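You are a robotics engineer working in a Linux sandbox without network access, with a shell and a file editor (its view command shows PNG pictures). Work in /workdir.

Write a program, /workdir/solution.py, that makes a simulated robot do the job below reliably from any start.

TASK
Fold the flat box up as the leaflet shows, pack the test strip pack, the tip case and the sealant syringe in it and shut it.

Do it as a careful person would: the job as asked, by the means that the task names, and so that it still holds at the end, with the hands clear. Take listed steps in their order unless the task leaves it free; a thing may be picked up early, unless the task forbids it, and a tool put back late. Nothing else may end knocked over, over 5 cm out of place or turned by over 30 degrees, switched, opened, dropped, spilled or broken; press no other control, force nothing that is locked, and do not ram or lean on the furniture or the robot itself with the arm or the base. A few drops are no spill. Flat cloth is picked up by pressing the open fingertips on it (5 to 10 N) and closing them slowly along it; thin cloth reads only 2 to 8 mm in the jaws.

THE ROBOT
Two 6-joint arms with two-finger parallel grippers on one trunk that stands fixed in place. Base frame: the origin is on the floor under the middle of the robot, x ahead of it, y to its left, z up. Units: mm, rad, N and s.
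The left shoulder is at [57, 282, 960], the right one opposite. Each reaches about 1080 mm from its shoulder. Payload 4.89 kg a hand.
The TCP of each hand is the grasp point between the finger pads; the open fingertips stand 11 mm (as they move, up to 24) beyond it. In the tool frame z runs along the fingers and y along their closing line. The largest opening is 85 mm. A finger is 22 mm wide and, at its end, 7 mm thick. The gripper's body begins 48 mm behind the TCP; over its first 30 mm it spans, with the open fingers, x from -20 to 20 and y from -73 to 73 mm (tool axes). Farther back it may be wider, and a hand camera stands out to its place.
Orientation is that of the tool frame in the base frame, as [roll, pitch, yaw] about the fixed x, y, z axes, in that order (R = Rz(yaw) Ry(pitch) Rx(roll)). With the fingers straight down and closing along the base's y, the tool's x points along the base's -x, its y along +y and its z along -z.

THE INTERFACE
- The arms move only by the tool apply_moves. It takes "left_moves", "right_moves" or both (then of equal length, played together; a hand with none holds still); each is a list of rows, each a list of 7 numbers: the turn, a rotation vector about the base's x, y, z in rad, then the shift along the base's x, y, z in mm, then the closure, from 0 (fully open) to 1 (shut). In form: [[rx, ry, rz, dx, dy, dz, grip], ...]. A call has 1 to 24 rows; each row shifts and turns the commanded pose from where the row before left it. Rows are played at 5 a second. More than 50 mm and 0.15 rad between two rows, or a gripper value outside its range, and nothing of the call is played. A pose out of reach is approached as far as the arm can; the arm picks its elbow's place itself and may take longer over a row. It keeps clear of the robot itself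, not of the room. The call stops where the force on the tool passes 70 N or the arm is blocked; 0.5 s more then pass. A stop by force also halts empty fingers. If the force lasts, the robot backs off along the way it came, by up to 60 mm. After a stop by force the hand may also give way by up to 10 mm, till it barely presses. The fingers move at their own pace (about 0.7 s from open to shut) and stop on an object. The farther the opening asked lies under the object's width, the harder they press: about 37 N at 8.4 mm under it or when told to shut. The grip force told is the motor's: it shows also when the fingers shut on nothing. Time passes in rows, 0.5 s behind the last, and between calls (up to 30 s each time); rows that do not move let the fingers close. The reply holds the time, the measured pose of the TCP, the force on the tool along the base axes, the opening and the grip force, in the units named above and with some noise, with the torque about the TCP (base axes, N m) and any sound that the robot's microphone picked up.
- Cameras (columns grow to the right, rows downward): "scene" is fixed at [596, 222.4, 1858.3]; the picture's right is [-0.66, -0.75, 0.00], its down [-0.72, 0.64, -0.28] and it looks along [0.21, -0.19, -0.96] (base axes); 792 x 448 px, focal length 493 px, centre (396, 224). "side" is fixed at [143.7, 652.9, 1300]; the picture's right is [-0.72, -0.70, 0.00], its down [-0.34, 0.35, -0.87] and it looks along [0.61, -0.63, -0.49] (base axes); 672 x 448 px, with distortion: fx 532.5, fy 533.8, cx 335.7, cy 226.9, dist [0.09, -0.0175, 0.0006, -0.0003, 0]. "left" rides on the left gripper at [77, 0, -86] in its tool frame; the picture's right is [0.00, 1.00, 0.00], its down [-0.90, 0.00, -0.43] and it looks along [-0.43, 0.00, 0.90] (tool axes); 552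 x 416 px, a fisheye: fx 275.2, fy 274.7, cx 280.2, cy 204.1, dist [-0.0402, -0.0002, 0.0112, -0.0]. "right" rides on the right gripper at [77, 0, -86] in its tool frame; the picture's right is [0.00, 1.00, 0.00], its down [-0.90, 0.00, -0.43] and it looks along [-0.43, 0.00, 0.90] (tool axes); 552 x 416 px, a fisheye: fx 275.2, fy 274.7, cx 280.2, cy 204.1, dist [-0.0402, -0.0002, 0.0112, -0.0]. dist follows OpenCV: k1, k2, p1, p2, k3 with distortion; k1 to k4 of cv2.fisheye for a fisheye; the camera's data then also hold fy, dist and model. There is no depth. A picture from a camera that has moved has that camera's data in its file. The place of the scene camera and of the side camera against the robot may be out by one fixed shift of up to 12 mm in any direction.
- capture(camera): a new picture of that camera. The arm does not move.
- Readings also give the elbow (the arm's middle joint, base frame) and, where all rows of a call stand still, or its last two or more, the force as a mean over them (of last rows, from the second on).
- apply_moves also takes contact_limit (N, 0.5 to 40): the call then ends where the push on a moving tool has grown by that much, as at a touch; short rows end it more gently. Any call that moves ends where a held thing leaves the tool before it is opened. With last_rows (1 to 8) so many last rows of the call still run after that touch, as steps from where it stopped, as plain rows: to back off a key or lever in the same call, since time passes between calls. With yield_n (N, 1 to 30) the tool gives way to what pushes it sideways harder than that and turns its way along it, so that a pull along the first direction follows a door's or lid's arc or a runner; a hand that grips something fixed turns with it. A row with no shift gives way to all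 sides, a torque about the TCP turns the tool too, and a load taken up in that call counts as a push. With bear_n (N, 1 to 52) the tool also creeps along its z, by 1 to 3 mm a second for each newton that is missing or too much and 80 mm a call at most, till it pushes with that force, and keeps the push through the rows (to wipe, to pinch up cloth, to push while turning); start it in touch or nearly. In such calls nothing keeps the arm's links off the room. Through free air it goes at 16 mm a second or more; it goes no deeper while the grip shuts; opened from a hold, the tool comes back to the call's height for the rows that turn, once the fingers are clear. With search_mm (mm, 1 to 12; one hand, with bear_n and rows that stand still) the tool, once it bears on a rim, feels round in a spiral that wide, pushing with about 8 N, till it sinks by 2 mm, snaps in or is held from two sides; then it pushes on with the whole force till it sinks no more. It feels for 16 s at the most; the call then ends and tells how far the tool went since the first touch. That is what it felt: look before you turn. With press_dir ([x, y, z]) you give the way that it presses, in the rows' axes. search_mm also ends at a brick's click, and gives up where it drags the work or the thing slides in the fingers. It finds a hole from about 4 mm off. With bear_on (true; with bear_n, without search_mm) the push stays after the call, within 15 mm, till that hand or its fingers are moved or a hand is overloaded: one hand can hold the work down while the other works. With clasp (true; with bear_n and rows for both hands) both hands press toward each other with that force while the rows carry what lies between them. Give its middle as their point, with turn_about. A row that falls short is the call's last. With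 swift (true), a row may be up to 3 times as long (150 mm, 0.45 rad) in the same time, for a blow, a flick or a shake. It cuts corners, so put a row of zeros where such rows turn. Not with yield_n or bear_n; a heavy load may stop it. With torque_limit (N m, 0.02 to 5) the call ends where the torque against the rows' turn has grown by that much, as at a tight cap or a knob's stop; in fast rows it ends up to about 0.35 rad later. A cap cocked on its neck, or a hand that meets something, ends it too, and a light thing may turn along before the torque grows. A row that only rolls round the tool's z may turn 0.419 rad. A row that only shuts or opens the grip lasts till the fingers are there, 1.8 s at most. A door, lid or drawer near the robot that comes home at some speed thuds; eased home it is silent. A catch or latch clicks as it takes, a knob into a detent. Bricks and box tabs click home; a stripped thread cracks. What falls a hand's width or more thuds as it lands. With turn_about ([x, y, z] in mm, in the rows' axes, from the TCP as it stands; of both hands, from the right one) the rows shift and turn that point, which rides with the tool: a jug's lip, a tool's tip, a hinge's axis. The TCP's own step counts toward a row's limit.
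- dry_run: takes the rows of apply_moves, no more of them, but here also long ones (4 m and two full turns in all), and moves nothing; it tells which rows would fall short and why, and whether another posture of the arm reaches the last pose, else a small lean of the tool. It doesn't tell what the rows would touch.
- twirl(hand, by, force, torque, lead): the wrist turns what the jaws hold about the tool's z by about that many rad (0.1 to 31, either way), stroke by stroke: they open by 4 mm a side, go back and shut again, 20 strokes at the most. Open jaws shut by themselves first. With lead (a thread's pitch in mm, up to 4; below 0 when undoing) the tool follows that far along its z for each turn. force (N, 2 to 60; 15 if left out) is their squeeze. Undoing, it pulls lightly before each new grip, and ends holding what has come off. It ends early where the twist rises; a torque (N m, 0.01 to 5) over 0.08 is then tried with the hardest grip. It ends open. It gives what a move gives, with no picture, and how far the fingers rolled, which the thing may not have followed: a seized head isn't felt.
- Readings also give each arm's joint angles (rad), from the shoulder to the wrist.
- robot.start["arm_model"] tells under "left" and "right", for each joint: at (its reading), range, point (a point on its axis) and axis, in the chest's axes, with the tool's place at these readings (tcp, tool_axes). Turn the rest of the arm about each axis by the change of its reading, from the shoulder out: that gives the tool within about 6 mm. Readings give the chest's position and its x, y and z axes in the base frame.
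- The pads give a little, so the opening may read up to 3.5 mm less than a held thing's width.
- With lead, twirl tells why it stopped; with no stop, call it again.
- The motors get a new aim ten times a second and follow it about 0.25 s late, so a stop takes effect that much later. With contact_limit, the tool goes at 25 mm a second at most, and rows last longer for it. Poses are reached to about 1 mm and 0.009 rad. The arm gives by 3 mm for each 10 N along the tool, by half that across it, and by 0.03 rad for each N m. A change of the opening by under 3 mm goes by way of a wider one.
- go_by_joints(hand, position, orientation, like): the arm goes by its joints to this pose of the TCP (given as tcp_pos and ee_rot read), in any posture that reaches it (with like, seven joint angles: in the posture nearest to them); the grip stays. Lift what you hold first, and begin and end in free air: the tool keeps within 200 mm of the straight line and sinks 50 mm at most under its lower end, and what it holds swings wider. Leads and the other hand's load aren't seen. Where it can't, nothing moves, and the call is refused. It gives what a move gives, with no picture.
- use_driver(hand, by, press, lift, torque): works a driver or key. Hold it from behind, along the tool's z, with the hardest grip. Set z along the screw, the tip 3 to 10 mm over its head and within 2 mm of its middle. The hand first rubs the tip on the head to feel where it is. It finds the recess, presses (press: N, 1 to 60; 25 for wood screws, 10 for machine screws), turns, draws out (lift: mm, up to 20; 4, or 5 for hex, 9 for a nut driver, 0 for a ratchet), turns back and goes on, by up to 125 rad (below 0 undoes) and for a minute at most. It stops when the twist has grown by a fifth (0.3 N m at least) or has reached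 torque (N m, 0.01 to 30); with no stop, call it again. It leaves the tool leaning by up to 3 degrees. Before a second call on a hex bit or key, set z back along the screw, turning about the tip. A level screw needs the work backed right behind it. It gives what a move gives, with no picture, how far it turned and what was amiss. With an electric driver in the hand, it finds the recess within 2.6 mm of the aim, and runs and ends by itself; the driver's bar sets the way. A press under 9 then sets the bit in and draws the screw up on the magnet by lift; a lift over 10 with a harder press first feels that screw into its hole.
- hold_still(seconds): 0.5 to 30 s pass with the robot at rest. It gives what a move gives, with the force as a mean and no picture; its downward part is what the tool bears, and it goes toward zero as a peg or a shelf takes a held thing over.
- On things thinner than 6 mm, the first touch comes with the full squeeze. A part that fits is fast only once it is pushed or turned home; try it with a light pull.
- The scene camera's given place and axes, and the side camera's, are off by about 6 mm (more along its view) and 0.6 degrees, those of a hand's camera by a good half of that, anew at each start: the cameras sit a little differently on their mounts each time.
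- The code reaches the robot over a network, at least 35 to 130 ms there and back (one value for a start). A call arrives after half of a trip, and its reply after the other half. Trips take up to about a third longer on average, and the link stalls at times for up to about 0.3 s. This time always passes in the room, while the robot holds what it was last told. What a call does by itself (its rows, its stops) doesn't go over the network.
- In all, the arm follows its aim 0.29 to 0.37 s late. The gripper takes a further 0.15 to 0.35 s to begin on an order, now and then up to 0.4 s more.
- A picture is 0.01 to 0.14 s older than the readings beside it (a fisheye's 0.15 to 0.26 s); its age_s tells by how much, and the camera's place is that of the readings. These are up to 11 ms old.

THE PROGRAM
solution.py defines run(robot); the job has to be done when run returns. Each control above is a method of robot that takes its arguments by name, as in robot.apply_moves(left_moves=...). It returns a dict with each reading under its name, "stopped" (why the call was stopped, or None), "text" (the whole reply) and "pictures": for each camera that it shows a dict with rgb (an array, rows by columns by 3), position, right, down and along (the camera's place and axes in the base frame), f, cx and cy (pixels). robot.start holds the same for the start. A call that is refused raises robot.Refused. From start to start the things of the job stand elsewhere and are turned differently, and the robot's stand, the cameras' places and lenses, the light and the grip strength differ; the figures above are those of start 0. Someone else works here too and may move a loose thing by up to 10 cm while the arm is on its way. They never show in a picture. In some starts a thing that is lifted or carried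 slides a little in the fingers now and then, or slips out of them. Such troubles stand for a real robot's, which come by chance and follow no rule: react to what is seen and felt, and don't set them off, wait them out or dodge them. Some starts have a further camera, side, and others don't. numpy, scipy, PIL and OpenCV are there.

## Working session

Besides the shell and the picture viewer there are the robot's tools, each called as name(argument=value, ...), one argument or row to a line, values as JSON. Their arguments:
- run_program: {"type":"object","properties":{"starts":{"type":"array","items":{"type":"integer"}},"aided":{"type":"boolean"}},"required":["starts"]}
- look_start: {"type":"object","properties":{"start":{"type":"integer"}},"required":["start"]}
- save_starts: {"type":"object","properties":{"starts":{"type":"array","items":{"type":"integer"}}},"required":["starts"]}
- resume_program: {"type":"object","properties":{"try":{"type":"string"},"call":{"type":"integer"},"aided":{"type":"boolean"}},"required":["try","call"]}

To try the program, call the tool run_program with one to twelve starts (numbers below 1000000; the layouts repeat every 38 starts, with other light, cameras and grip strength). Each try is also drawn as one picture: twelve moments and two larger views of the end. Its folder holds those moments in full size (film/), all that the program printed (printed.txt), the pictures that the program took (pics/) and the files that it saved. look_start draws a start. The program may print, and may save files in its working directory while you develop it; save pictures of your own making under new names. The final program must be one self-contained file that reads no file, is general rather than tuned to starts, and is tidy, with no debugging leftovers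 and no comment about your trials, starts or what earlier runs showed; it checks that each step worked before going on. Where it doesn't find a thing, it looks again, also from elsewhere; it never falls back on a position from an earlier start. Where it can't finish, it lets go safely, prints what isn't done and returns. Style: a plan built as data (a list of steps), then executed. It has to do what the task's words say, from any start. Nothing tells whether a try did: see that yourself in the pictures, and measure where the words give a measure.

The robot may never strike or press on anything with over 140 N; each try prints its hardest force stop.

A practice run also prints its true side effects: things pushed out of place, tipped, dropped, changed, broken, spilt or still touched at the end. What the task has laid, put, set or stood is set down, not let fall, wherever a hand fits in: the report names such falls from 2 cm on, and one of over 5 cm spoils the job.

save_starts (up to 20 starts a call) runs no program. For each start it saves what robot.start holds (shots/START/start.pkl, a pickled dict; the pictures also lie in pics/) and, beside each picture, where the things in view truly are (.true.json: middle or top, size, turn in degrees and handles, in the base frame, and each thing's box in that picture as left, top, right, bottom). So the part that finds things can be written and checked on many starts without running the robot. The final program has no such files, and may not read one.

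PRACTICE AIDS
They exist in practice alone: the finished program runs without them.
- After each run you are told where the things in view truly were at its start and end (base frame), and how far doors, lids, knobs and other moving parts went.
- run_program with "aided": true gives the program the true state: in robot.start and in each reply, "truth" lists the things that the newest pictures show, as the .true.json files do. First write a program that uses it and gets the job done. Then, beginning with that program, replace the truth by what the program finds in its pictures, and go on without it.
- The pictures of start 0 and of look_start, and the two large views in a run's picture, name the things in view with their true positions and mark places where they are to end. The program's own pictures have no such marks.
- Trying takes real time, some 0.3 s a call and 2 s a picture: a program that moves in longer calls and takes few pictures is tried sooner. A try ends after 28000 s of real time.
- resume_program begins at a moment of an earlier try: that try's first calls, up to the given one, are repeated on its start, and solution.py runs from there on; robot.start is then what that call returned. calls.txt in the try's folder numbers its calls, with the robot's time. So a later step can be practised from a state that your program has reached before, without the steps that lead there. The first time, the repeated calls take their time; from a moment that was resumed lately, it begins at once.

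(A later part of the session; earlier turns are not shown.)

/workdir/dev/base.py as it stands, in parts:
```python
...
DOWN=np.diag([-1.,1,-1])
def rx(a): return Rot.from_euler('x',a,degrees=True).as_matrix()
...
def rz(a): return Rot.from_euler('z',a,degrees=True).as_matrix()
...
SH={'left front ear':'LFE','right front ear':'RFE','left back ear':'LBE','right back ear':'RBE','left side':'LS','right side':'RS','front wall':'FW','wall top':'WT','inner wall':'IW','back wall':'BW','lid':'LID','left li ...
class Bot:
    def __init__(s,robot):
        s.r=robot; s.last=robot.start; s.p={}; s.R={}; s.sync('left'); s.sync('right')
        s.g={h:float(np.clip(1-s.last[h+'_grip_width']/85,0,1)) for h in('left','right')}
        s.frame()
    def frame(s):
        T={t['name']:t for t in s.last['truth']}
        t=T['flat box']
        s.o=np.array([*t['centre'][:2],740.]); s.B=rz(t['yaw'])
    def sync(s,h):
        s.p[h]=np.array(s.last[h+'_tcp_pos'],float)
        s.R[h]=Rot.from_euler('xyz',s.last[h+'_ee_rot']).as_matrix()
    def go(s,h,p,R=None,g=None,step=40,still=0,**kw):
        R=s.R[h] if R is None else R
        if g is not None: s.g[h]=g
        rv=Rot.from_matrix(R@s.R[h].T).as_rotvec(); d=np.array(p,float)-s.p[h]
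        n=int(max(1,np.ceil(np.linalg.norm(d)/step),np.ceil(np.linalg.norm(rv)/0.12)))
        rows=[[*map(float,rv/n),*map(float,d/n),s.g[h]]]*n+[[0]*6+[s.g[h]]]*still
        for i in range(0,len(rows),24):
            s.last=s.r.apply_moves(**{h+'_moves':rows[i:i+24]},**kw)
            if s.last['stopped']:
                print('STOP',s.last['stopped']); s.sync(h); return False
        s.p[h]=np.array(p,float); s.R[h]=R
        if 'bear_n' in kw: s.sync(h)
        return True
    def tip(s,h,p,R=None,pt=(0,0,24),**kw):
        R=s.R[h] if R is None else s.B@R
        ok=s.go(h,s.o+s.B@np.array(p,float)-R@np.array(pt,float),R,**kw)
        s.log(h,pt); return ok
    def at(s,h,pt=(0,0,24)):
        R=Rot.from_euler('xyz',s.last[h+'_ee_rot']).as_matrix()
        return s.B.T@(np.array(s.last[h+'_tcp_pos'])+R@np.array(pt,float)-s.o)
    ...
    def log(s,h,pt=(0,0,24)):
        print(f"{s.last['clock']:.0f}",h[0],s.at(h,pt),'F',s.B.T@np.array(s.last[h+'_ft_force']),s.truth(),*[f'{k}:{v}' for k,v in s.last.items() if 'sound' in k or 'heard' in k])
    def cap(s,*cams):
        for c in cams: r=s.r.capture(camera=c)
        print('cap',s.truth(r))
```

View /workdir/view/a.png

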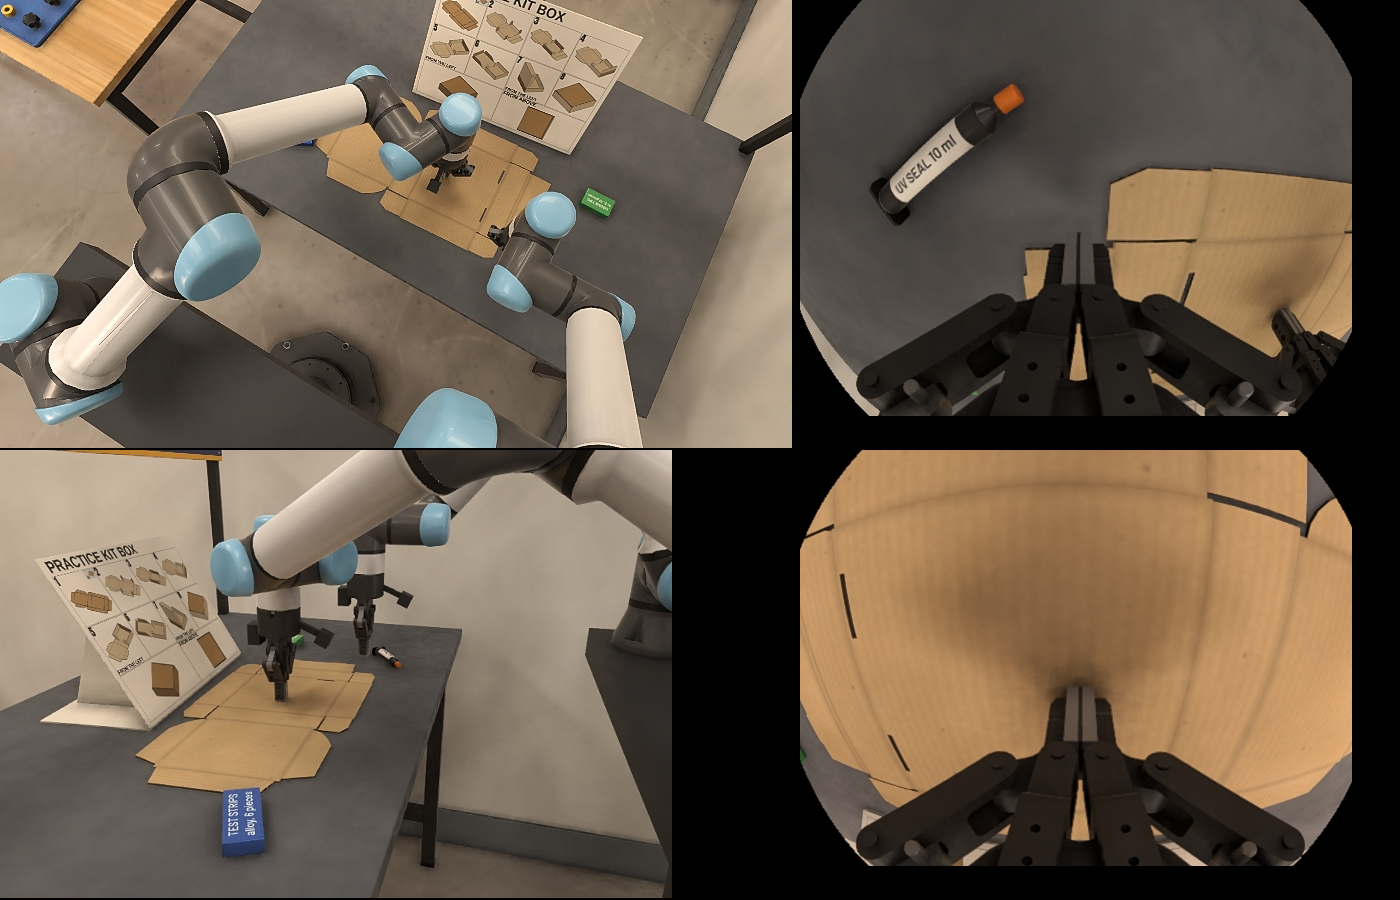

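```bash
cd /workdir; cat > dev/last.py <<'E'
import cv2,glob,numpy as np,sys
r=sorted(glob.glob('/workdir/runs/*'))[-1]
a=sys.argv[1:]
if a and not a[0].lstrip('-').isdigit(): r=glob.glob('/workdir/runs/'+a.pop(0)[1:]+'*')[0]
f=sorted(glob.glob(r+'/pics/*.png'))
f=f[int(a[0]):int(a[1]) if len(a)>1 else None] if a else f[-4:]
ims=[]
for x in f:
    im=cv2.imread(x); s=min(640/im.shape[1],420/im.shape[0]); im=cv2.resize(im,None,fx=s,fy=s,interpolation=cv2.INTER_AREA)
    o=np.zeros((420,640,3),'u1'); o[:im.shape[0],:im.shape[1]]=im; cv2.putText(o,x.split('/')[-1],(5,20),0,0.6,(0,255,255),2); ims.append(o)
c=2 if len(ims)<=4 else 3
while len(ims)%c: ims.append(ims[0]*0)
cv2.imwrite('/workdir/view/a.png',np.vstack([np.hstack(ims[i:i+c]) for i in range(0,len(ims),c)]))
print(r,len(f))
E
cat dev/base.py > solution.py; cat >> solution.py <<'E'
def run(robot):
    b=Bot(robot)
    b.tip('right',[-120,-300,200],DOWN,g=1)
    b.tip('left',[0,350,200],DOWN,g=0)
    b.cap('scene')
    for i in range(6):
        b.tip('right',[-120,-300+10*(i%2),200],DOWN,still=3)
    for i in range(3):
        b.tip('right',[-120,-290,200],DOWN,still=3)
    lp=(0,0,11)
    b.tip('left',[-20,30,6],DOWN,pt=lp)
    b.tip('left',[-20,30,0],DOWN,pt=lp,still=3)
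    b.tip('left',[-20,30,0],DOWN,pt=lp,still=3)
    b.tip('right',[-120,-280,200],DOWN,still=3); b.log('left',lp)
    b.tip('left',[-20,30,0],DOWN,pt=lp,still=3)
    b.tip('left',[-20,30,0],DOWN,pt=lp,still=6,bear_n=35,bear_on=True)
    print(b.last['text'][-300:])
    pt=(0,7,24)
    b.sync('right')
    b.tip('right',[-118,-158,5],DOWN,pt=pt); b.log('left',lp)
    b.sync('right')
    b.tip('right',[-118,-158,0.5],pt=pt,still=3)
    b.sync('right')
    b.tip('right',[-118,-138,0.5],pt=pt,step=1,contact_limit=4)
    y=b.at('right',pt)[1]
    L=60-3; z=0
    b.sync('right')
    for a in (0,3,6,10,15,20,30,40,50,60):
        b.tip('right',[-118,y+60-L*np.cos(np.radians(a)),z+0.7+L*np.sin(np.radians(a))],pt=pt,step=2,still=3)
    b.log('left',lp)
    b.cap('right')
E
```

```text
(no output)
```

run_program(
  starts=[2],
  aided=true,
)

```text
start 2: the program ran to its end; ended at 57 s after 32 calls; force stops 0; side effects: kit box is still touched; picture: runs/005_start2/film.png
truly, at the start (base frame, mm): flat box middle [725.0, -113.0, 741.0], turned 4.0 degrees; test strip pack middle [622.0, 310.0, 749.0], turned -64.0 degrees; flat box inside top [725.0, -112.0, 743.0], turned 4.0 degrees; tip case middle [834.0, -412.0, 750.0], turned 90.0 degrees; sealant syringe middle [583.0, -355.0, 750.0], turned -145.0 degrees; flat box left front ear middle [612.0, -239.0, 741.0], turned to -0.0 degrees (shut 90.0, open 0.0); flat box inner wall middle [738.0, -287.0, 741.0], turned to -0.0 degrees (shut 90.0, open 0.0); flat box left lid wing middle [597.0, 110.0, 741.0], turned to 0.0 degrees (shut 90.0, open 0.0); flat box wall top middle [736.0, -259.0, 741.0], turned to -0.0 degrees (shut 90.0, open 0.0); flat box front wall middle [734.0, -230.0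, 741.0], turned to -0.0 degrees (shut 90.0, open 0.0); flat box left back ear middle [595.0, -6.0, 741.0], turned to 0.0 degrees (shut 90.0, open 0.0); flat box lid middle [709.0, 115.0, 741.0], turned to 0.0 degrees (shut 90.0, open 0.0); flat box lid flap middle [701.0, 223.0, 741.0], turned to 0.0 degrees (shut 90.0, open 0.0); flat box left side middle [604.0, -122.0, 741.0], turned to 0.0 degrees (shut 90.0, open 0.0); flat box back wall middle [717.0, 4.0, 741.0], turned to -0.0 degrees (shut 90.0, open 0.0); flat box right front ear middle [856.0, -222.0, 741.0], turned to -0.0 degrees (shut 90.0, open 0.0)
truly, at the end (base frame, mm): flat box middle [726.0, -114.0, 741.0], turned 4.0 degrees; test strip pack middle [622.0, 310.0, 749.0], turned -64.0 degrees; flat box inside top [726.0, -112.0, 743.0], turned 4.0 degrees; tip case middle [834.0, -412.0, 750.0], turned 90.0 degrees; sealant syringe middle [583.0, -355.0, 750.0], turned -145.0 degrees; flat box left front ear middle [613.0, -240.0, 742.0], turned to -0.0 degrees (shut 90.0, open 0.0); flat box back wall middle [718.0, 3.0, 741.0], turned to 0.1 degrees (shut 90.0, open 0.0); flat box left side middle [604.0, -122.0, 742.0], turned to 0.1 degrees (shut 90.0, open 0.0); flat box left back ear middle [596.0, -6.0, 742.0], turned to 0.1 degrees (shut 90.0, open 0.0); flat box front wall middle [735.0, -231.0, 741.0], turned to -0.0 degrees (shut 90.0, open 0.0); flat box wall top middle [737.0, -259.0, 742.0], turned to -0.0 degrees (shut 90.0, open 0.0); flat box right side middle [848.0, -105.0, 742.0], turned to 0.1 degrees (shut 90.0, open 0.0); flat box inner wall middle [739.0, -288.0, 742.0], turned to -0.0 degrees (shut 90.0, open 0.0); flat box right back ear middle [839.0, 12.0, 742.0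], turned to 0.1 degrees (shut 90.0, open 0.0); flat box lid middle [710.0, 115.0, 742.0], turned to -0.1 degrees (shut 90.0, open 0.0); flat box right front ear middle [857.0, -222.0, 742.0], turned to -0.0 degrees (shut 90.0, open 0.0)
truly, parts that move: flat box left front ear turns from 90 (shut) to 0 (open) degrees: -0 at the start, -0 to -0 on the way, -0 at the end; flat box inner wall turns from 90 (shut) to 0 (open) degrees: -0 at the start, -0 to -0 on the way, -0 at the end; flat box left lid wing turns from 90 (shut) to 0 (open) degrees: 0 at the start, 0 to 0 on the way, 0 at the end; flat box wall top turns from 90 (shut) to 0 (open) degrees: -0 at the start, -0 to -0 on the way, -0 at the end; flat box front wall turns from 90 (shut) to 0 (open) degrees: -0 at the start, -0 to -0 on the way, -0 at the end; flat box left back ear turns from 90 (shut) to 0 (open) degrees: 0 at the start, 0 to 0.1 on the way, 0.1 at the end; flat box lid turns from 90 (shut) to 0 (open) degrees: 0 at the start, -0.1 to 0 on the way, -0.1 at the end; flat box lid flap turns from 90 (shut) to 0 (open) degrees: 0 at the start, 0 to 0 on the way, 0 at the end
89.1  199.6] F [-0.1  0.3  0.2]  box=[725, -113, 741],4,0
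12 r [-120.7 -299.9  199.4] F [ 0.4 -0.2 -0.2]  box=[725, -113, 741],4,0
13 r [-120.7 -289.   200.4] F [-0.2 -0.4 -0.3]  box=[725, -113, 741],4,0
15 r [-120.7 -289.1  200.4] F [0.1 0.2 0. ]  box=[725, -113, 741],4,0
16 r [-120.7 -289.1  200.4] F [ 0.   0.3 -0.1]  box=[725, -113, 741],4,0
18 r [-120.7 -289.1  200.4] F [-0.8  0.3  0.2]  box=[725, -113, 741],4,0
21 l [-21.1  28.9   4.1] F [-0.4 -0.5  0.2]  box=[725, -113, 741],4,0
23 l [-20.6  29.1   2.8] F [-1.1 -1.7  6.6]  box=[725, -113, 741],4,0
25 l [-20.6  29.1   2.8] F [-1.8 -1.6  5.8]  box=[725, -113, 741],4,0
26 r [-120.  -279.4  199.4] F [ 0.3 -0.  -0.9]  box=[725, -113, 741],4,0
26 l [-20.6  29.1   2.8] F [-1.3 -1.7  6.8]  box=[725, -113, 741],4,0
28 l [-20.6  29.2   2.8] F [-1.6 -1.2  6.4]  box=[725, -113, 741],4,0
30 l [-20.5  28.6   1.9] F [-11.4   3.7  36.6]  box=[726, -113, 741],4,0
nger_force: 21.8
right_joint angles: [-0.204, 0.227, 0.0, 1.789, 2.014, 1.569, -0.276]
right_elbow: [154.3, -433.0, 1376.1]
left joints allow a turn about the tool's z of: [3.491, -2.443]
chest position: [-0.9, 0.1, 959.9]
chest axes: [[1.0, 0.0, 0.0011], [0.0, 1.0, -0.0002], [-0.0011, 0.0002, 1.0]]
33 r [-114.3 -160.8    6.3] F [-0.3 -0.4  0. ]  box=[726, -113, 741],4,0
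33 l [-20.4  28.5   1.9] F [-10.3   3.7  35.7]  box=[726, -113, 741],4,0
34 r [-118.2 -157.4   -0.2] F [0.3 0.6 0.6]  box=[726, -113, 741],4,0
STOP stopped in row 7 (right hand): the force on the tool changed by as much as was asked; the commanded pose now lies on the row's line, as far along as the tool got
36 r [-120.7 -151.8   -0.1] F [-0.2  0.7  0.4]  box=[726, -113, 741],4,0
38 r [-118.1 -149.9    0.7] F [-0.   1.1 -0.1]  box=[726, -113, 741],4,0
40 r [-118.1 -149.3    3.4] F [-1.2  0.7  0.3]  box=[726, -113, 741],4,0
42 r [-118.  -149.8    6.6] F [0.5 0.7 1. ]  box=[726, -113, 741],4,0
43 r [-118.6 -148.8   11.1] F [ 0.9  0.2 -0.1]  box=[726, -113, 741],4,0
45 r [-119.2 -147.2   15.4] F [-0.4 -0.1  0.9]  box=[726, -113, 741],4,0
47 r [-119.3 -146.8   19.2] F [-0.   1.  -0.2]  box=[726, -113, 741],4,0
50 r [-119.  -142.2   29.1] F [-1.2 -0.1  0.7]  box=[726, -114, 741],4,0
52 r [-118.6 -136.8   36.5] F [-0.  -0.4  0.2]  box=[726, -114, 741],4,0
54 r [-118.9 -129.1   44.4] F [-0.3 -0.1 -0.2]  box=[726, -114, 741],4,0
57 r [-118.2 -120.7   49.1] F [-0.9  0.4 -0.1]  box=[726, -114, 741],4,0
57 l [-19.5  28.3   2.2] F [-8.6  2.8 35. ]  box=[726, -114, 741],4,0
cap  box=[726, -114, 741],4,0
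```

```bash
cd /workdir; head -30 $(ls -d runs/* | tail -1)/printed.txt | cut -c1-220
```

```text
2 r [-120.  -299.   200.9] F [-0.3 -0.1  0.6]  box=[725, -113, 741],4,0
4 l [  2.4 352.3 201. ] F [ 0.3 -0.   0. ]  box=[725, -113, 741],4,0
cap  box=[725, -113, 741],4,0
5 r [-119.7 -298.9  200.8] F [ 0.4 -0.  -0.8]  box=[725, -113, 741],4,0
7 r [-119.8 -289.6  200.7] F [ 0.5  0.5 -0.7]  box=[725, -113, 741],4,0
8 r [-120.1 -299.6  200.9] F [ 0.1  0.1 -0.3]  box=[725, -113, 741],4,0
10 r [-120.2 -289.1  199.6] F [-0.1  0.3  0.2]  box=[725, -113, 741],4,0
12 r [-120.7 -299.9  199.4] F [ 0.4 -0.2 -0.2]  box=[725, -113, 741],4,0
13 r [-120.7 -289.   200.4] F [-0.2 -0.4 -0.3]  box=[725, -113, 741],4,0
15 r [-120.7 -289.1  200.4] F [0.1 0.2 0. ]  box=[725, -113, 741],4,0
16 r [-120.7 -289.1  200.4] F [ 0.   0.3 -0.1]  box=[725, -113, 741],4,0
18 r [-120.7 -289.1  200.4] F [-0.8  0.3  0.2]  box=[725, -113, 741],4,0
21 l [-21.1  28.9   4.1] F [-0.4 -0.5  0.2]  box=[725, -113, 741],4,0
23 l [-20.6  29.1   2.8] F [-1.1 -1.7  6.6]  box=[725, -113, 741],4,0
25 l [-20.6  29.1   2.8] F [-1.8 -1.6  5.8]  box=[725, -113, 741],4,0
26 r [-120.  -279.4  199.4] F [ 0.3 -0.  -0.9]  box=[725, -113, 741],4,0
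26 l [-20.6  29.1   2.8] F [-1.3 -1.7  6.8]  box=[725, -113, 741],4,0
28 l [-20.6  29.2   2.8] F [-1.6 -1.2  6.4]  box=[725, -113, 741],4,0
30 l [-20.5  28.6   1.9] F [-11.4   3.7  36.6]  box=[726, -113, 741],4,0
nger_force: 21.8
right_joint angles: [-0.204, 0.227, 0.0, 1.789, 2.014, 1.569, -0.276]
right_elbow: [154.3, -433.0, 1376.1]
left joints allow a turn about the tool's z of: [3.491, -2.443]
chest position: [-0.9, 0.1, 959.9]
chest axes: [[1.0, 0.0, 0.0011], [0.0, 1.0, -0.0002], [-0.0011, 0.0002, 1.0]]
33 r [-114.3 -160.8    6.3] F [-0.3 -0.4  0. ]  box=[726, -113, 741],4,0
33 l [-20.4  28.5   1.9] F [-10.3   3.7  35.7]  box=[726, -113, 741],4,0
34 r [-118.2 -157.4   -0.2] F [0.3 0.6 0.6]  box=[726, -113, 741],4,0
STOP stopped in row 7 (right hand): the force on the tool changed by as much as was asked; the commanded pose now lies on the row's line, as far along as the tool got
36 r [-120.7 -151.8   -0.1] F [-0.2  0.7  0.4]  box=[726, -113, 741],4,0
```

```bash
cd /workdir; python3 - <<'E'
s=open('dev/base.py').read()
s=s.replace("class Bot:","""_log=open('log.txt','w')
def print(*a):
    _log.write(' '.join(map(str,a))+'\\n'); _log.flush()
class Bot:""")
s=s.replace("print('STOP',s.last['stopped']); s.sync(h); return False","print('STOP',s.last['stopped'][:70]); s.log(h); s.wait(h); s.sync(h); return False")
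s=s.replace("    def tip(s","""    def wait(s,h,n=3):
        s.last=s.r.apply_moves(**{h+'_moves':[[0]*6+[s.g[h]]]*n})
    def tip(s""")
open('dev/base.py','w').write(s)
E
cat dev/base.py > solution.py; cat >> solution.py <<'E'
def run(robot):
    b=Bot(robot)
    b.tip('right',[-120,-300,200],DOWN,g=1)
    b.tip('left',[0,350,200],DOWN,g=0)
    b.cap('scene')
    lp=(0,0,11)
    b.tip('left',[-20,30,8],DOWN,pt=lp)
    b.tip('left',[-20,30,0],DOWN,pt=lp,still=3)
    b.tip('left',[-20,30,0],DOWN,pt=lp,still=6,bear_n=35,bear_on=True)
    pt=(0,7,24)
    b.tip('right',[-118,-158,8],DOWN,pt=pt)
    b.tip('right',[-118,-158,1],pt=pt,still=3)
    y=-152
    while y<-135:
        b.tip('right',[-118,y,1],pt=pt,still=4)
        if (b.B.T@b.last['right_ft_force'])[1]<-6: break
        y+=1
    L=60; z=1
    for a in (1,2,3,4,6,10,15,20,30,40,50,60):
        b.tip('right',[-118,y+60-L*np.cos(np.radians(a)),z+L*np.sin(np.radians(a))],pt=pt,step=2,still=4)
    y=-148
    b.tip('right',[-118,y+60-25,z+35],pt=pt,step=4,still=5)
    b.tip('right',[-118,y-10,z+25],pt=pt,step=10,still=3)
    b.tip('right',[-118,y+60-2,z+35],pt=pt,step=5,still=8)
    b.tip('right',[-118,y-10,z+35],pt=pt,step=10,still=3)
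    for a in (110,130,150):
        b.tip('right',[-118,y+60-2,z+35],pt=pt,step=5,still=5)
        b.tip('right',[-118,y+60-40*np.cos(np.radians(a)),z+3+40*np.sin(np.radians(a))],pt=pt,step=5,still=8)
        b.tip('right',[-118,y+60-2,z+40],pt=pt,step=10)
        b.tip('right',[-118,y-10,z+35],pt=pt,step=10,still=3)
    for i in range(3):
        b.last=robot.hold_still(seconds=10); b.log('right')
    b.cap('right')
E
cat > dev/lg <<'E'
#!/bin/bash
d=$(ls -d /workdir/runs/* | tail -${2:-1} | head -1); echo $d $(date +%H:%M); tail -${1:-100} $d/log.txt | cut -c1-200
E
chmod +x dev/lg
```

```text
(no output)
```

run_program(
  starts=[2],
  aided=true,
)

```text
start 2: the program ran to its end; ended at 153 s after 57 calls; force stops 0; side effects: kit box is still touched; picture: runs/006_start2/film.png
truly, at the start (base frame, mm): flat box middle [725.0, -113.0, 741.0], turned 4.0 degrees; test strip pack middle [622.0, 310.0, 749.0], turned -64.0 degrees; flat box inside top [725.0, -112.0, 743.0], turned 4.0 degrees; tip case middle [834.0, -412.0, 750.0], turned 90.0 degrees; sealant syringe middle [583.0, -355.0, 750.0], turned -145.0 degrees; flat box left front ear middle [612.0, -239.0, 741.0], turned to -0.0 degrees (shut 90.0, open 0.0); flat box inner wall middle [738.0, -287.0, 741.0], turned to -0.0 degrees (shut 90.0, open 0.0); flat box left lid wing middle [597.0, 110.0, 741.0], turned to 0.0 degrees (shut 90.0, open 0.0); flat box wall top middle [736.0, -259.0, 741.0], turned to -0.0 degrees (shut 90.0, open 0.0); flat box front wall middle [734.0, -230.0, 741.0], turned to -0.0 degrees (shut 90.0, open 0.0); flat box left back ear middle [595.0, -6.0, 741.0], turned to 0.0 degrees (shut 90.0, open 0.0); flat box lid middle [709.0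, 115.0, 741.0], turned to 0.0 degrees (shut 90.0, open 0.0); flat box lid flap middle [701.0, 223.0, 741.0], turned to 0.0 degrees (shut 90.0, open 0.0); flat box left side middle [604.0, -122.0, 741.0], turned to 0.0 degrees (shut 90.0, open 0.0); flat box back wall middle [717.0, 4.0, 741.0], turned to -0.0 degrees (shut 90.0, open 0.0); flat box right front ear middle [856.0, -222.0, 741.0], turned to -0.0 degrees (shut 90.0, open 0.0)
truly, at the end (base frame, mm): flat box middle [727.0, -114.0, 741.0], turned 4.0 degrees; test strip pack middle [622.0, 310.0, 749.0], turned -64.0 degrees; flat box inside top [727.0, -112.0, 743.0], turned 4.0 degrees; tip case middle [834.0, -412.0, 750.0], turned 90.0 degrees; sealant syringe middle [583.0, -355.0, 750.0], turned -145.0 degrees; flat box left front ear middle [614.0, -240.0, 742.0], turned to -0.0 degrees (shut 90.0, open 0.0); flat box back wall middle [719.0, 3.0, 741.0], turned to 0.1 degrees (shut 90.0, open 0.0); flat box left side middle [605.0, -123.0, 742.0], turned to 0.1 degrees (shut 90.0, open 0.0); flat box inner wall middle [740.0, -288.0, 742.0], turned to -0.0 degrees (shut 90.0, open 0.0); flat box wall top middle [738.0, -260.0, 742.0], turned to -0.0 degrees (shut 90.0, open 0.0); flat box left back ear middle [597.0, -7.0, 742.0], turned to 0.2 degrees (shut 90.0, open 0.0); flat box front wall middle [736.0, -231.0, 742.0], turned to -0.0 degrees (shut 90.0, open 0.0); flat box right side middle [849.0, -105.0, 742.0], turned to 0.1 degrees (shut 90.0, open 0.0); flat box right back ear middle [840.0, 11.0, 742.0], turned to 0.2 degrees (shut 90.0, open 0.0); flat box lid middle [711.0, 115.0, 742.0], turned to -0.1 degrees (shut 90.0, open 0.0); flat box right front ear middle [858.0, -222.0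, 742.0], turned to -0.0 degrees (shut 90.0, open 0.0)
truly, parts that move: flat box left front ear turns from 90 (shut) to 0 (open) degrees: -0 at the start, -0.1 to -0 on the way, -0 at the end; flat box inner wall turns from 90 (shut) to 0 (open) degrees: -0 at the start, -0 to -0 on the way, -0 at the end; flat box left lid wing turns from 90 (shut) to 0 (open) degrees: 0 at the start, 0 to 0 on the way, 0 at the end; flat box wall top turns from 90 (shut) to 0 (open) degrees: -0 at the start, -0 to -0 on the way, -0 at the end; flat box front wall turns from 90 (shut) to 0 (open) degrees: -0 at the start, -0 to -0 on the way, -0 at the end; flat box left back ear turns from 90 (shut) to 0 (open) degrees: 0 at the start, 0 to 0.2 on the way, 0.2 at the end; flat box lid turns from 90 (shut) to 0 (open) degrees: 0 at the start, -0.1 to 0 on the way, -0.1 at the end; flat box lid flap turns from 90 (shut) to 0 (open) degrees: 0 at the start, 0 to 0 on the way, 0 at the end
```

```bash
cd /workdir; dev/lg
```

```text
/workdir/runs/006_start2 13:35
2 r [-120.  -299.   200.9] F [-0.3 -0.1  0.6]  box=[725, -113, 741],4,0
4 l [  2.8 352.6 201.1] F [ 0.4  0.1 -0.1]  box=[725, -113, 741],4,0
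cap  box=[725, -113, 741],4,0
7 l [-21.3  29.    8.9] F [-0.8 -0.3 -1. ]  box=[725, -113, 741],4,0
8 l [-21.1  28.9   2.6] F [-0.8 -0.2  3.8]  box=[725, -113, 741],4,0
10 l [-20.7  28.6   2.1] F [-8.   4.9 36.8]  box=[726, -113, 741],4,0
12 r [-120.3 -156.9   10.1] F [-0.6  0.5 -0.2]  box=[726, -113, 741],4,0
15 r [-118.9 -157.3    2.5] F [ 0.7  0.9 -0.3]  box=[726, -114, 741],4,0
16 r [-119.1 -151.6    1.3] F [ 0.1  0.4 -0.2]  box=[726, -114, 741],4,0
18 r [-118.6 -150.5    1.8] F [ 0.1 -0.2  0.4]  box=[726, -114, 741],4,0
20 r [-118.2 -149.8    1.5] F [-0.3 -0.8  0.2]  box=[726, -114, 741],4,0
22 r [-117.9 -148.6    1.6] F [-0.4  0.4 -0.2]  box=[726, -114, 741],4,0
23 r [-117.9 -147.3    2.3] F [ 0.5 -0.  -0.4]  box=[726, -114, 741],4,0
25 r [-118.4 -147.2    2.2] F [-0.6  0.5  0.5]  box=[726, -114, 741],4,0
27 r [-118.6 -145.6    2.4] F [-1.1 -1.9  3.2]  box=[726, -114, 741],4,0
29 r [-117.6 -145.4    2.3] F [-1.4 -2.5  4.4]  box=[726, -114, 741],4,0
30 r [-117.1 -143.8    2.7] F [-1.3 -3.1  4. ]  box=[726, -114, 741],4,0
32 r [-117.1 -142.7    2.6] F [ 0.3 -1.7  4. ]  box=[726, -114, 741],4,0
34 r [-116.9 -141.9    2.5] F [ 0.2 -3.1  6. ]  box=[726, -114, 741],4,0
36 r [-116.8 -141.2    2.7] F [-0.4 -3.4  6.6]  box=[726, -114, 741],4,0
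37 r [-116.9 -139.5    2.7] F [ 0.4 -3.6  5.7]  box=[726, -114, 741],4,0
39 r [-116.9 -138.2    2.7] F [-0.2 -2.7  4.8]  box=[726, -114, 741],4,0
41 r [-117.2 -137.2    2.9] F [ 1.2 -1.9  4.1]  box=[726, -114, 741],4,0
43 r [-117.8 -136.     2.8] F [ 0.9 -1.2  3.9]  box=[726, -114, 741],4,0
44 r [-118.6 -135.9    2.8] F [1.3 1.1 1.5]  box=[726, -114, 741],4,0
46 r [-118.7 -134.2    3. ] F [-0.2 -0.5  0.5]  box=[726, -114, 741],4,0
48 r [-119.3 -134.1    3.6] F [-0.2 -1.2 -0.2]  box=[726, -114, 741],4,0
50 r [-118.9 -135.     4.6] F [ 0.2 -0.  -0.4]  box=[726, -114, 741],4,0
51 r [-118.8 -134.3    5.2] F [ 0.1 -0.4 -0.3]  box=[726, -114, 741],4,0
53 r [-118.4 -134.     6.9] F [-0.3  0.3  0. ]  box=[726, -114, 741],4,0
56 r [-117.9 -132.8   10.4] F [-0.5  0.   0.7]  box=[726, -114, 741],4,0
58 r [-118.1 -131.9   15.8] F [ 0.2 -0.7 -0.1]  box=[726, -114, 741],4,0
60 r [-117.7 -130.7   21.1] F [-0.6  0.2 -0.3]  box=[726, -114, 741],4,0
63 r [-117.5 -126.    30.6] F [ 0.6 -1.3  0. ]  box=[727, -114, 741],4,0
65 r [-117.8 -120.7   39.6] F [ 0.   0.7 -0.6]  box=[727, -114, 741],4,0
68 r [-119.2 -113.8   46.5] F [-0.5  0.4 -0.2]  box=[727, -114, 741],4,0
71 r [-118.3 -105.4   53. ] F [0.2 0.1 0. ]  box=[727, -114, 741],4,0
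74 r [-118.  -113.    35.8] F [-0.2  0.2  0.2]  box=[727, -114, 741],4,0
76 r [-118.1 -158.5   25.7] F [-0.1  0.3  0.1]  box=[727, -114, 741],4,0
81 r [-117.5  -90.8   36. ] F [ 0.6 -0.6  0.9]  box=[727, -114, 741],4,0
84 r [-119.3 -157.4   34.5] F [ 0.2 -0.7  0.3]  box=[727, -114, 741],4,0
88 r [-116.4  -92.1   34.5] F [ 0.4 -0.6 -1.2]  box=[727, -114, 741],4,0
92 r [-116.1  -75.7   40.4] F [ 0.2 -0.9  0.2]  box=[727, -114, 741],4,0
93 r [-117.4  -92.    39.6] F [-0.3  0.  -0.1]  box=[727, -114, 741],4,0
95 r [-118.  -159.6   35.2] F [ 0.2  0.1 -0.7]  box=[727, -114, 741],4,0
100 r [-116.1  -92.9   36. ] F [ 1.5 -0.6  0.6]  box=[727, -114, 741],4,0
104 r [-115.5  -64.5   34.9] F [ 0.4 -0.6  0.1]  box=[727, -114, 741],4,0
105 r [-116.   -92.6   39.9] F [ 0.7  0.1 -0.8]  box=[727, -114, 741],4,0
108 r [-117.1 -159.7   35.8] F [0.5 0.3 0.1]  box=[727, -114, 741],4,0
112 r [-115.3  -91.9   35.5] F [0.  0.3 0.4]  box=[727, -114, 741],4,0
116 r [-116.1  -56.1   23.8] F [-0.6  0.   0.5]  box=[727, -114, 741],4,0
118 r [-116.8  -92.1   39.9] F [-0.2 -0.4  0.7]  box=[727, -114, 741],4,0
121 r [-115.5 -160.7   35.5] F [ 0.1 -0.6 -0.6]  box=[727, -114, 741],4,0
131 r [-115.5 -167.7   35.5] F [-0.5 -0.3  0.7]  box=[727, -114, 741],4,0
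142 r [-115.5 -167.7   35.5] F [0.2 0.2 0.4]  box=[727, -114, 741],4,0
152 r [-115.5 -167.7   35.6] F [-0.1 -0.3  0. ]  box=[727, -114, 741],4,0
cap  box=[727, -114, 741],4,0
```

```bash
cd /workdir; cat dev/base.py > solution.py; cat >> solution.py <<'E'
def run(robot):
    b=Bot(robot)
    b.tip('right',[-120,-300,200],DOWN,g=1)
    b.tip('left',[0,350,200],DOWN,g=0)
    b.cap('scene')
    lp=(0,0,11)
    b.tip('left',[-40,40,8],DOWN,pt=lp)
    b.tip('left',[-40,40,0],DOWN,pt=lp,still=3)
    b.tip('left',[-40,40,0],DOWN,pt=lp,still=6,bear_n=35,bear_on=True)
    for name,R,g,pt in (('A',DOWN,1,(0,7,24)),('C',rx(12)@DOWN,0,(0,-42.5,11)),('B',rz(90)@DOWN,1,(-11,0,24))):
        print(name)
        b.tip('right',[-120,-165,40],R,pt=pt,g=g)
        b.tip('right',[-120,-158,8],pt=pt,still=2)
        z=-2.0+(1.5 if name=='C' else 0)
        b.tip('right',[-120,-155,z],pt=pt,still=3,step=3)
        y=-149
        while y<-139:
            b.tip('right',[-120,y,z],pt=pt,still=4)
            if (b.B.T@b.last['right_ft_force'])[1]<-9: break
            y+=1.5
        for dz in (2,4,6,9,12):
            b.tip('right',[-120,y+max(dz-2,0)**2/120,z+dz],pt=pt,step=2,still=4)
        b.cap('right')
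        b.tip('right',[-120,-165,12],pt=pt)
E
```

```text
(no output)
```

run_program(
  starts=[2],
  aided=true,
)

```text
start 2: the program ran to its end; ended at 87 s after 51 calls; force stops 0; side effects: kit box is still touched; picture: runs/007_start2/film.png
truly, at the start (base frame, mm): flat box middle [725.0, -113.0, 741.0], turned 4.0 degrees; test strip pack middle [622.0, 310.0, 749.0], turned -64.0 degrees; flat box inside top [725.0, -112.0, 743.0], turned 4.0 degrees; tip case middle [834.0, -412.0, 750.0], turned 90.0 degrees; sealant syringe middle [583.0, -355.0, 750.0], turned -145.0 degrees; flat box left front ear middle [612.0, -239.0, 741.0], turned to -0.0 degrees (shut 90.0, open 0.0); flat box inner wall middle [738.0, -287.0, 741.0], turned to -0.0 degrees (shut 90.0, open 0.0); flat box left lid wing middle [597.0, 110.0, 741.0], turned to 0.0 degrees (shut 90.0, open 0.0); flat box wall top middle [736.0, -259.0, 741.0], turned to -0.0 degrees (shut 90.0, open 0.0); flat box front wall middle [734.0, -230.0, 741.0], turned to -0.0 degrees (shut 90.0, open 0.0); flat box left back ear middle [595.0, -6.0, 741.0], turned to 0.0 degrees (shut 90.0, open 0.0); flat box lid middle [709.0, 115.0, 741.0], turned to 0.0 degrees (shut 90.0, open 0.0); flat box lid flap middle [701.0, 223.0, 741.0], turned to 0.0 degrees (shut 90.0, open 0.0); flat box left side middle [604.0, -122.0, 741.0], turned to 0.0 degrees (shut 90.0, open 0.0); flat box back wall middle [717.0, 4.0, 741.0], turned to -0.0 degrees (shut 90.0, open 0.0); flat box right front ear middle [856.0, -222.0, 741.0], turned to -0.0 degrees (shut 90.0, open 0.0)
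truly, at the end (base frame, mm): flat box middle [727.0, -113.0, 741.0], turned 4.0 degrees; test strip pack middle [622.0, 310.0, 749.0], turned -64.0 degrees; flat box inside top [727.0, -112.0, 743.0], turned 4.0 degrees; tip case middle [834.0, -412.0, 750.0], turned 90.0 degrees; sealant syringe middle [583.0, -355.0, 750.0], turned -145.0 degrees; flat box left front ear middle [613.0, -238.0, 742.0], turned to -0.0 degrees (shut 90.0, open 0.0); flat box back wall middle [719.0, 4.0, 741.0], turned to 0.1 degrees (shut 90.0, open 0.0); flat box left side middle [605.0, -121.0, 742.0], turned to 0.2 degrees (shut 90.0, open 0.0); flat box left back ear middle [598.0, -5.0, 742.0], turned to 0.2 degrees (shut 90.0, open 0.0); flat box inner wall middle [738.0, -287.0, 742.0], turned to -0.0 degrees (shut 90.0, open 0.0); flat box wall top middle [736.0, -259.0, 742.0], turned to -0.0 degrees (shut 90.0, open 0.0); flat box front wall middle [734.0, -230.0, 742.0], turned to -0.0 degrees (shut 90.0, open 0.0); flat box right side middle [849.0, -105.0, 742.0], turned to 0.1 degrees (shut 90.0, open 0.0); flat box right back ear middle [841.0, 11.0, 742.0], turned to 0.1 degrees (shut 90.0, open 0.0); flat box lid middle [712.0, 116.0, 742.0], turned to -0.1 degrees (shut 90.0, open 0.0); flat box left lid wing middle [600.0, 112.0, 742.0], turned to 0.0 degrees (shut 90.0, open 0.0)
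truly, parts that move: flat box left front ear turns from 90 (shut) to 0 (open) degrees: -0 at the start, -0 to 10.8 on the way, -0 at the end; flat box inner wall turns from 90 (shut) to 0 (open) degrees: -0 at the start, -0 to -0 on the way, -0 at the end; flat box left lid wing turns from 90 (shut) to 0 (open) degrees: 0 at the start, 0 to 0 on the way, 0 at the end; flat box wall top turns from 90 (shut) to 0 (open) degrees: -0 at the start, -0 to -0 on the way, -0 at the end; flat box front wall turns from 90 (shut) to 0 (open) degrees: -0 at the start, -0 to -0 on the way, -0 at the end; flat box left back ear turns from 90 (shut) to 0 (open) degrees: 0 at the start, 0 to 0.2 on the way, 0.2 at the end; flat box lid turns from 90 (shut) to 0 (open) degrees: 0 at the start, -0.1 to 0 on the way, -0.1 at the end; flat box lid flap turns from 90 (shut) to 0 (open) degrees: 0 at the start, 0 to 0 on the way, 0 at the end
```

```bash
cd /workdir; dev/lg | sed 's/box=[^ ]* [^ ]* [^ ]*//'
```

```text
/workdir/runs/007_start2 13:37
2 r [-120.  -299.   200.9] F [-0.3 -0.1  0.6]  
4 l [  2.4 352.3 201. ] F [ 0.3 -0.   0. ]  
cap  
7 l [-41.   39.8   8.7] F [-0.9 -0.2 -1.1]  
8 l [-39.5  39.5   2.6] F [-0.8  0.9  4.1]  
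10 l [-39.4  39.2   2.1] F [-8.4  4.8 36.8]  
A
13 r [-121.5 -164.2   41.9] F [-0.9 -0.3  0.7]  
14 r [-121.1 -157.     8.5] F [-0.1 -0.4 -0.7]  
17 r [-120.  -155.6   -0.1] F [-3.   1.1  3.9]  
18 r [-119.9 -150.5   -0.2] F [ 0.1 -3.6  4.2]  
20 r [-119.5 -148.5   -0.2] F [-1.  -2.3  4.6]  
22 r [-119.5 -148.4   -0.2] F [-0.6 -4.3  4.1]  
24 r [-119.5 -147.6   -0. ] F [ 0.3 -7.8  1.7]  
25 r [-119.5 -147.2   -0.1] F [ 1.9 -9.5  3.3]  
27 r [-119.5 -147.1    0.1] F [ 0.3 -9.9 -0.1]  
29 r [-119.6 -147.     2. ] F [  0.6 -10.8  -0.3]   LFE=2
31 r [-119.8 -146.5    4.6] F [ 0.9 -9.7  1.4]   LFE=5
33 r [-119.8 -146.4    6.6] F [ 0.4 -9.4  0.9]   LFE=7
35 r [-119.9 -145.6    9.7] F [  0.8 -10.4   1.7]   LFE=10
cap   LFE=10
36 r [-119.2 -164.    10.5] F [ 0.3  0.6 -0.8]  
C
38 r [-119.2 -165.5   39.6] F [ 0.3 -0.9 -0.6]  
39 r [-118.8 -157.     8. ] F [-0.3  0.2  0.7]  
41 r [-119.3 -155.5    0.6] F [0.8 0.4 1.6]  
43 r [-119.9 -149.7    0.8] F [ 0.4 -0.4  1.8]  
45 r [-120.  -148.5    0.9] F [-0.  -0.7  1. ]  
46 r [-120.1 -147.9    0.8] F [ 1.  -6.   0.2]  
48 r [-120.1 -147.8    0.8] F [ 0.8 -6.3  1.7]  
50 r [-120.1 -147.6    0.8] F [ -0.6 -10.6   0.3]  
52 r [-120.4 -147.5    2.4] F [ -0.4 -11.5   0.8]   LFE=2
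54 r [-120.5 -147.3    4.2] F [ -0.4 -12.4   1.4]   LFE=3
56 r [-120.4 -147.1    5.7] F [ -3.6 -11.    0.9]   LFE=5
58 r [-120.4 -146.4    8.8] F [ -0.5 -10.6   1.7]   LFE=8
60 r [-120.4 -145.9   11.9] F [-0.2 -8.8  0.4]   LFE=11
cap   LFE=11
61 r [-120.  -165.7   11.8] F [ 0.   0.2 -0.5]  
B
64 r [-119.7 -165.5   40.8] F [-0.5 -0.2  0.3]  
66 r [-118.7 -160.2    8.2] F [-0.6  0.5 -0.6]  
68 r [-119.2 -156.2   -0.1] F [-2.6 -1.6  6.6]  
69 r [-118.5 -150.4   -0.2] F [-0.1 -4.5  7.4]  
71 r [-118.3 -149.1   -0.3] F [ 0.3 -3.5  6.6]  
73 r [-118.2 -148.5   -0.1] F [-0.7 -4.8  7. ]  
75 r [-118.2 -148.5   -0.1] F [ 1.6 -8.6  3.9]  
76 r [-118.2 -148.4   -0.1] F [  0.1 -12.9   4.5]  
78 r [-118.3 -148.3    0. ] F [  1.7 -12.5   2. ]  
80 r [-118.5 -147.9    1.3] F [  0.8 -12.5   0.1]   LFE=1
82 r [-118.7 -147.9    3.3] F [  3.  -10.4  -0.3]   LFE=3
84 r [-118.9 -147.4    6.6] F [ 0.4 -9.2  0.9]   LFE=6
86 r [-118.9 -146.7    9.9] F [ 0.6 -9.5  1.1]   LFE=10
cap   LFE=10
87 r [-120.4 -165.9   11.8] F [0.  0.3 0.6]  
```

```bash
cd /workdir
cat dev/base.py > solution.py; cat >> solution.py <<'E'
def path(b,h,pts,pt,step=4,still=3):
    rows=[]; p=b.p[h]
    for q in pts:
        w=b.o+b.B@np.array(q,float)-b.R[h]@np.array(pt,float)
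        n=int(max(1,np.ceil(np.linalg.norm(w-p)/step)))
        rows+=[[0,0,0,*map(float,(w-p)/n),b.g[h]]]*n; p=w
    rows+=[[0]*6+[b.g[h]]]*still
    for i in range(0,len(rows),24):
        b.last=b.r.apply_moves(**{h+'_moves':rows[i:i+24]})
        if b.last['stopped']: print(b.last['stopped']); b.wait(h); b.sync(h); return
    b.p[h]=p; b.log(h,pt)
def fold(b,h,hinge,d,L,R,pt,angs,r=35):
    hinge=np.array([*hinge,0.]); d=np.array([*d,0.]); Z=np.array([0,0,1.])
    P=lambda u,z: hinge+d*u+Z*z
    c=lambda a:np.cos(np.radians(a)); s=lambda a:np.sin(np.radians(a))
    b.tip(h,P(L+15,90),R,pt=pt,g=1)
    b.tip(h,P(L+8,8),pt=pt,still=2)
    path(b,h,[P(L+6,-2),P(L-5,-2)],pt,3)
    path(b,h,[P((L-5)*c(a),(L-2)*s(a)-2) for a in range(5,41,5)],pt,3)
    path(b,h,[P(r*c(60)+1.5,r*s(60))],pt,3,8)
    for a in angs:
        arc=[P(r*c(x)+1.5*s(x),1.5+r*s(x)-1.5*c(x)) for x in range(70,a+1,10)]
        path(b,h,arc,pt,6,8)
        path(b,h,arc[::-2]+[P(30,18)],pt,12,3)
    b.last=b.r.hold_still(seconds=10); b.log(h,pt)
    path(b,h,[P(L+10,20),P(L+10,120)],pt,30,0)
def run(robot):
    b=Bot(robot)
    b.tip('right',[-120,-300,200],DOWN,g=1)
    b.tip('left',[0,350,200],DOWN,g=0)
    b.cap('scene')
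    lp=(0,0,11)
    b.tip('left',[30,120,8],DOWN,pt=lp)
    b.tip('left',[30,120,0],DOWN,pt=lp,still=3)
    b.tip('left',[30,120,0],DOWN,pt=lp,still=6,bear_n=35,bear_on=True)
    fold(b,'right',(-96.5,-40),(-1,0),51,DOWN,(-11,0,24),(90,110,130,150,170))
    fold(b,'right',(120,-88.2),(0,-1),60,rz(90)@DOWN,(-11,0,24),(90,110,130,150,170))
    fold(b,'right',(0,-149.5),(0,-1),50,rz(90)@DOWN,(-11,0,24),(90,110,130,150,170))
    b.cap('right','side')
E
```

```text
(no output)
```

run_program(
  starts=[2],
  aided=true,
)

```text
start 2: the program ran to its end; ended at 231 s after 65 calls; force stops 0; side effects: kit box is still touched; kit box lid is still touched; picture: runs/008_start2/film.png
truly, at the start (base frame, mm): flat box middle [725.0, -113.0, 741.0], turned 4.0 degrees; test strip pack middle [622.0, 310.0, 749.0], turned -64.0 degrees; flat box inside top [725.0, -112.0, 743.0], turned 4.0 degrees; tip case middle [834.0, -412.0, 750.0], turned 90.0 degrees; sealant syringe middle [583.0, -355.0, 750.0], turned -145.0 degrees; flat box left front ear middle [612.0, -239.0, 741.0], turned to -0.0 degrees (shut 90.0, open 0.0); flat box inner wall middle [738.0, -287.0, 741.0], turned to -0.0 degrees (shut 90.0, open 0.0); flat box left lid wing middle [597.0, 110.0, 741.0], turned to 0.0 degrees (shut 90.0, open 0.0); flat box wall top middle [736.0, -259.0, 741.0], turned to -0.0 degrees (shut 90.0, open 0.0); flat box front wall middle [734.0, -230.0, 741.0], turned to -0.0 degrees (shut 90.0, open 0.0); flat box left back ear middle [595.0, -6.0, 741.0], turned to 0.0 degrees (shut 90.0, open 0.0); flat box lid middle [709.0, 115.0, 741.0], turned to 0.0 degrees (shut 90.0, open 0.0); flat box lid flap middle [701.0, 223.0, 741.0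], turned to 0.0 degrees (shut 90.0, open 0.0); flat box left side middle [604.0, -122.0, 741.0], turned to 0.0 degrees (shut 90.0, open 0.0); flat box back wall middle [717.0, 4.0, 741.0], turned to -0.0 degrees (shut 90.0, open 0.0); flat box right front ear middle [856.0, -222.0, 741.0], turned to -0.0 degrees (shut 90.0, open 0.0)
truly, at the end (base frame, mm): flat box middle [730.0, -112.0, 741.0], turned 5.0 degrees; test strip pack middle [622.0, 310.0, 749.0], turned -64.0 degrees; flat box inside top [729.0, -110.0, 743.0], turned 5.0 degrees; tip case middle [834.0, -412.0, 750.0], turned 90.0 degrees; sealant syringe middle [583.0, -355.0, 750.0], turned -145.0 degrees; flat box back wall middle [719.0, 5.0, 741.0], turned to -0.0 degrees (shut 90.0, open 0.0); flat box right back ear middle [841.0, 15.0, 742.0], turned to 0.2 degrees (shut 90.0, open 0.0); flat box lid middle [710.0, 116.0, 741.0], turned to 0.1 degrees (shut 90.0, open 0.0); flat box right lid wing middle [821.0, 129.0, 742.0], turned to 0.3 degrees (shut 90.0, open 0.0); flat box inner wall middle [742.0, -258.0, 768.0], turned to 83.3 degrees (shut 90.0, open 0.0); flat box right side middle [851.0, -102.0, 742.0], turned to 0.1 degrees (shut 90.0, open 0.0); flat box left back ear middle [598.0, -6.0, 742.0], turned to 0.1 degrees (shut 90.0, open 0.0); flat box wall top middle [742.0, -258.0, 742.0], turned to 12.4 degrees (shut 90.0, open 0.0); flat box front wall middle [740.0, -229.0, 742.0], turned to 0.0 degrees (shut 90.0, open 0.0); flat box left lid wing middle [598.0, 110.0, 742.0], turned to 0.2 degrees (shut 90.0, open 0.0); flat box left side middle [608.0, -123.0, 742.0], turned to 0.0 degrees (shut 90.0, open 0.0)
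truly, parts that move: flat box left front ear turns from 90 (shut) to 0 (open) degrees: -0 at the start, -0 to -0 on the way, -0 at the end; flat box inner wall turns from 90 (shut) to 0 (open) degrees: -0 at the start, -0 to 147 on the way, 83.3 at the end; flat box left lid wing turns from 90 (shut) to 0 (open) degrees: 0 at the start, 0 to 0.2 on the way, 0.2 at the end; flat box wall top turns from 90 (shut) to 0 (open) degrees: -0 at the start, -0 to 27.1 on the way, 12.4 at the end; flat box front wall turns from 90 (shut) to 0 (open) degrees: -0 at the start, -0 to 10.4 on the way, 0 at the end; flat box left back ear turns from 90 (shut) to 0 (open) degrees: 0 at the start, 0 to 0.1 on the way, 0.1 at the end; flat box lid turns from 90 (shut) to 0 (open) degrees: 0 at the start, 0 to 0.1 on the way, 0.1 at the end; flat box lid flap turns from 90 (shut) to 0 (open) degrees: 0 at the start, 0 to 0 on the way, 0 at the end
```

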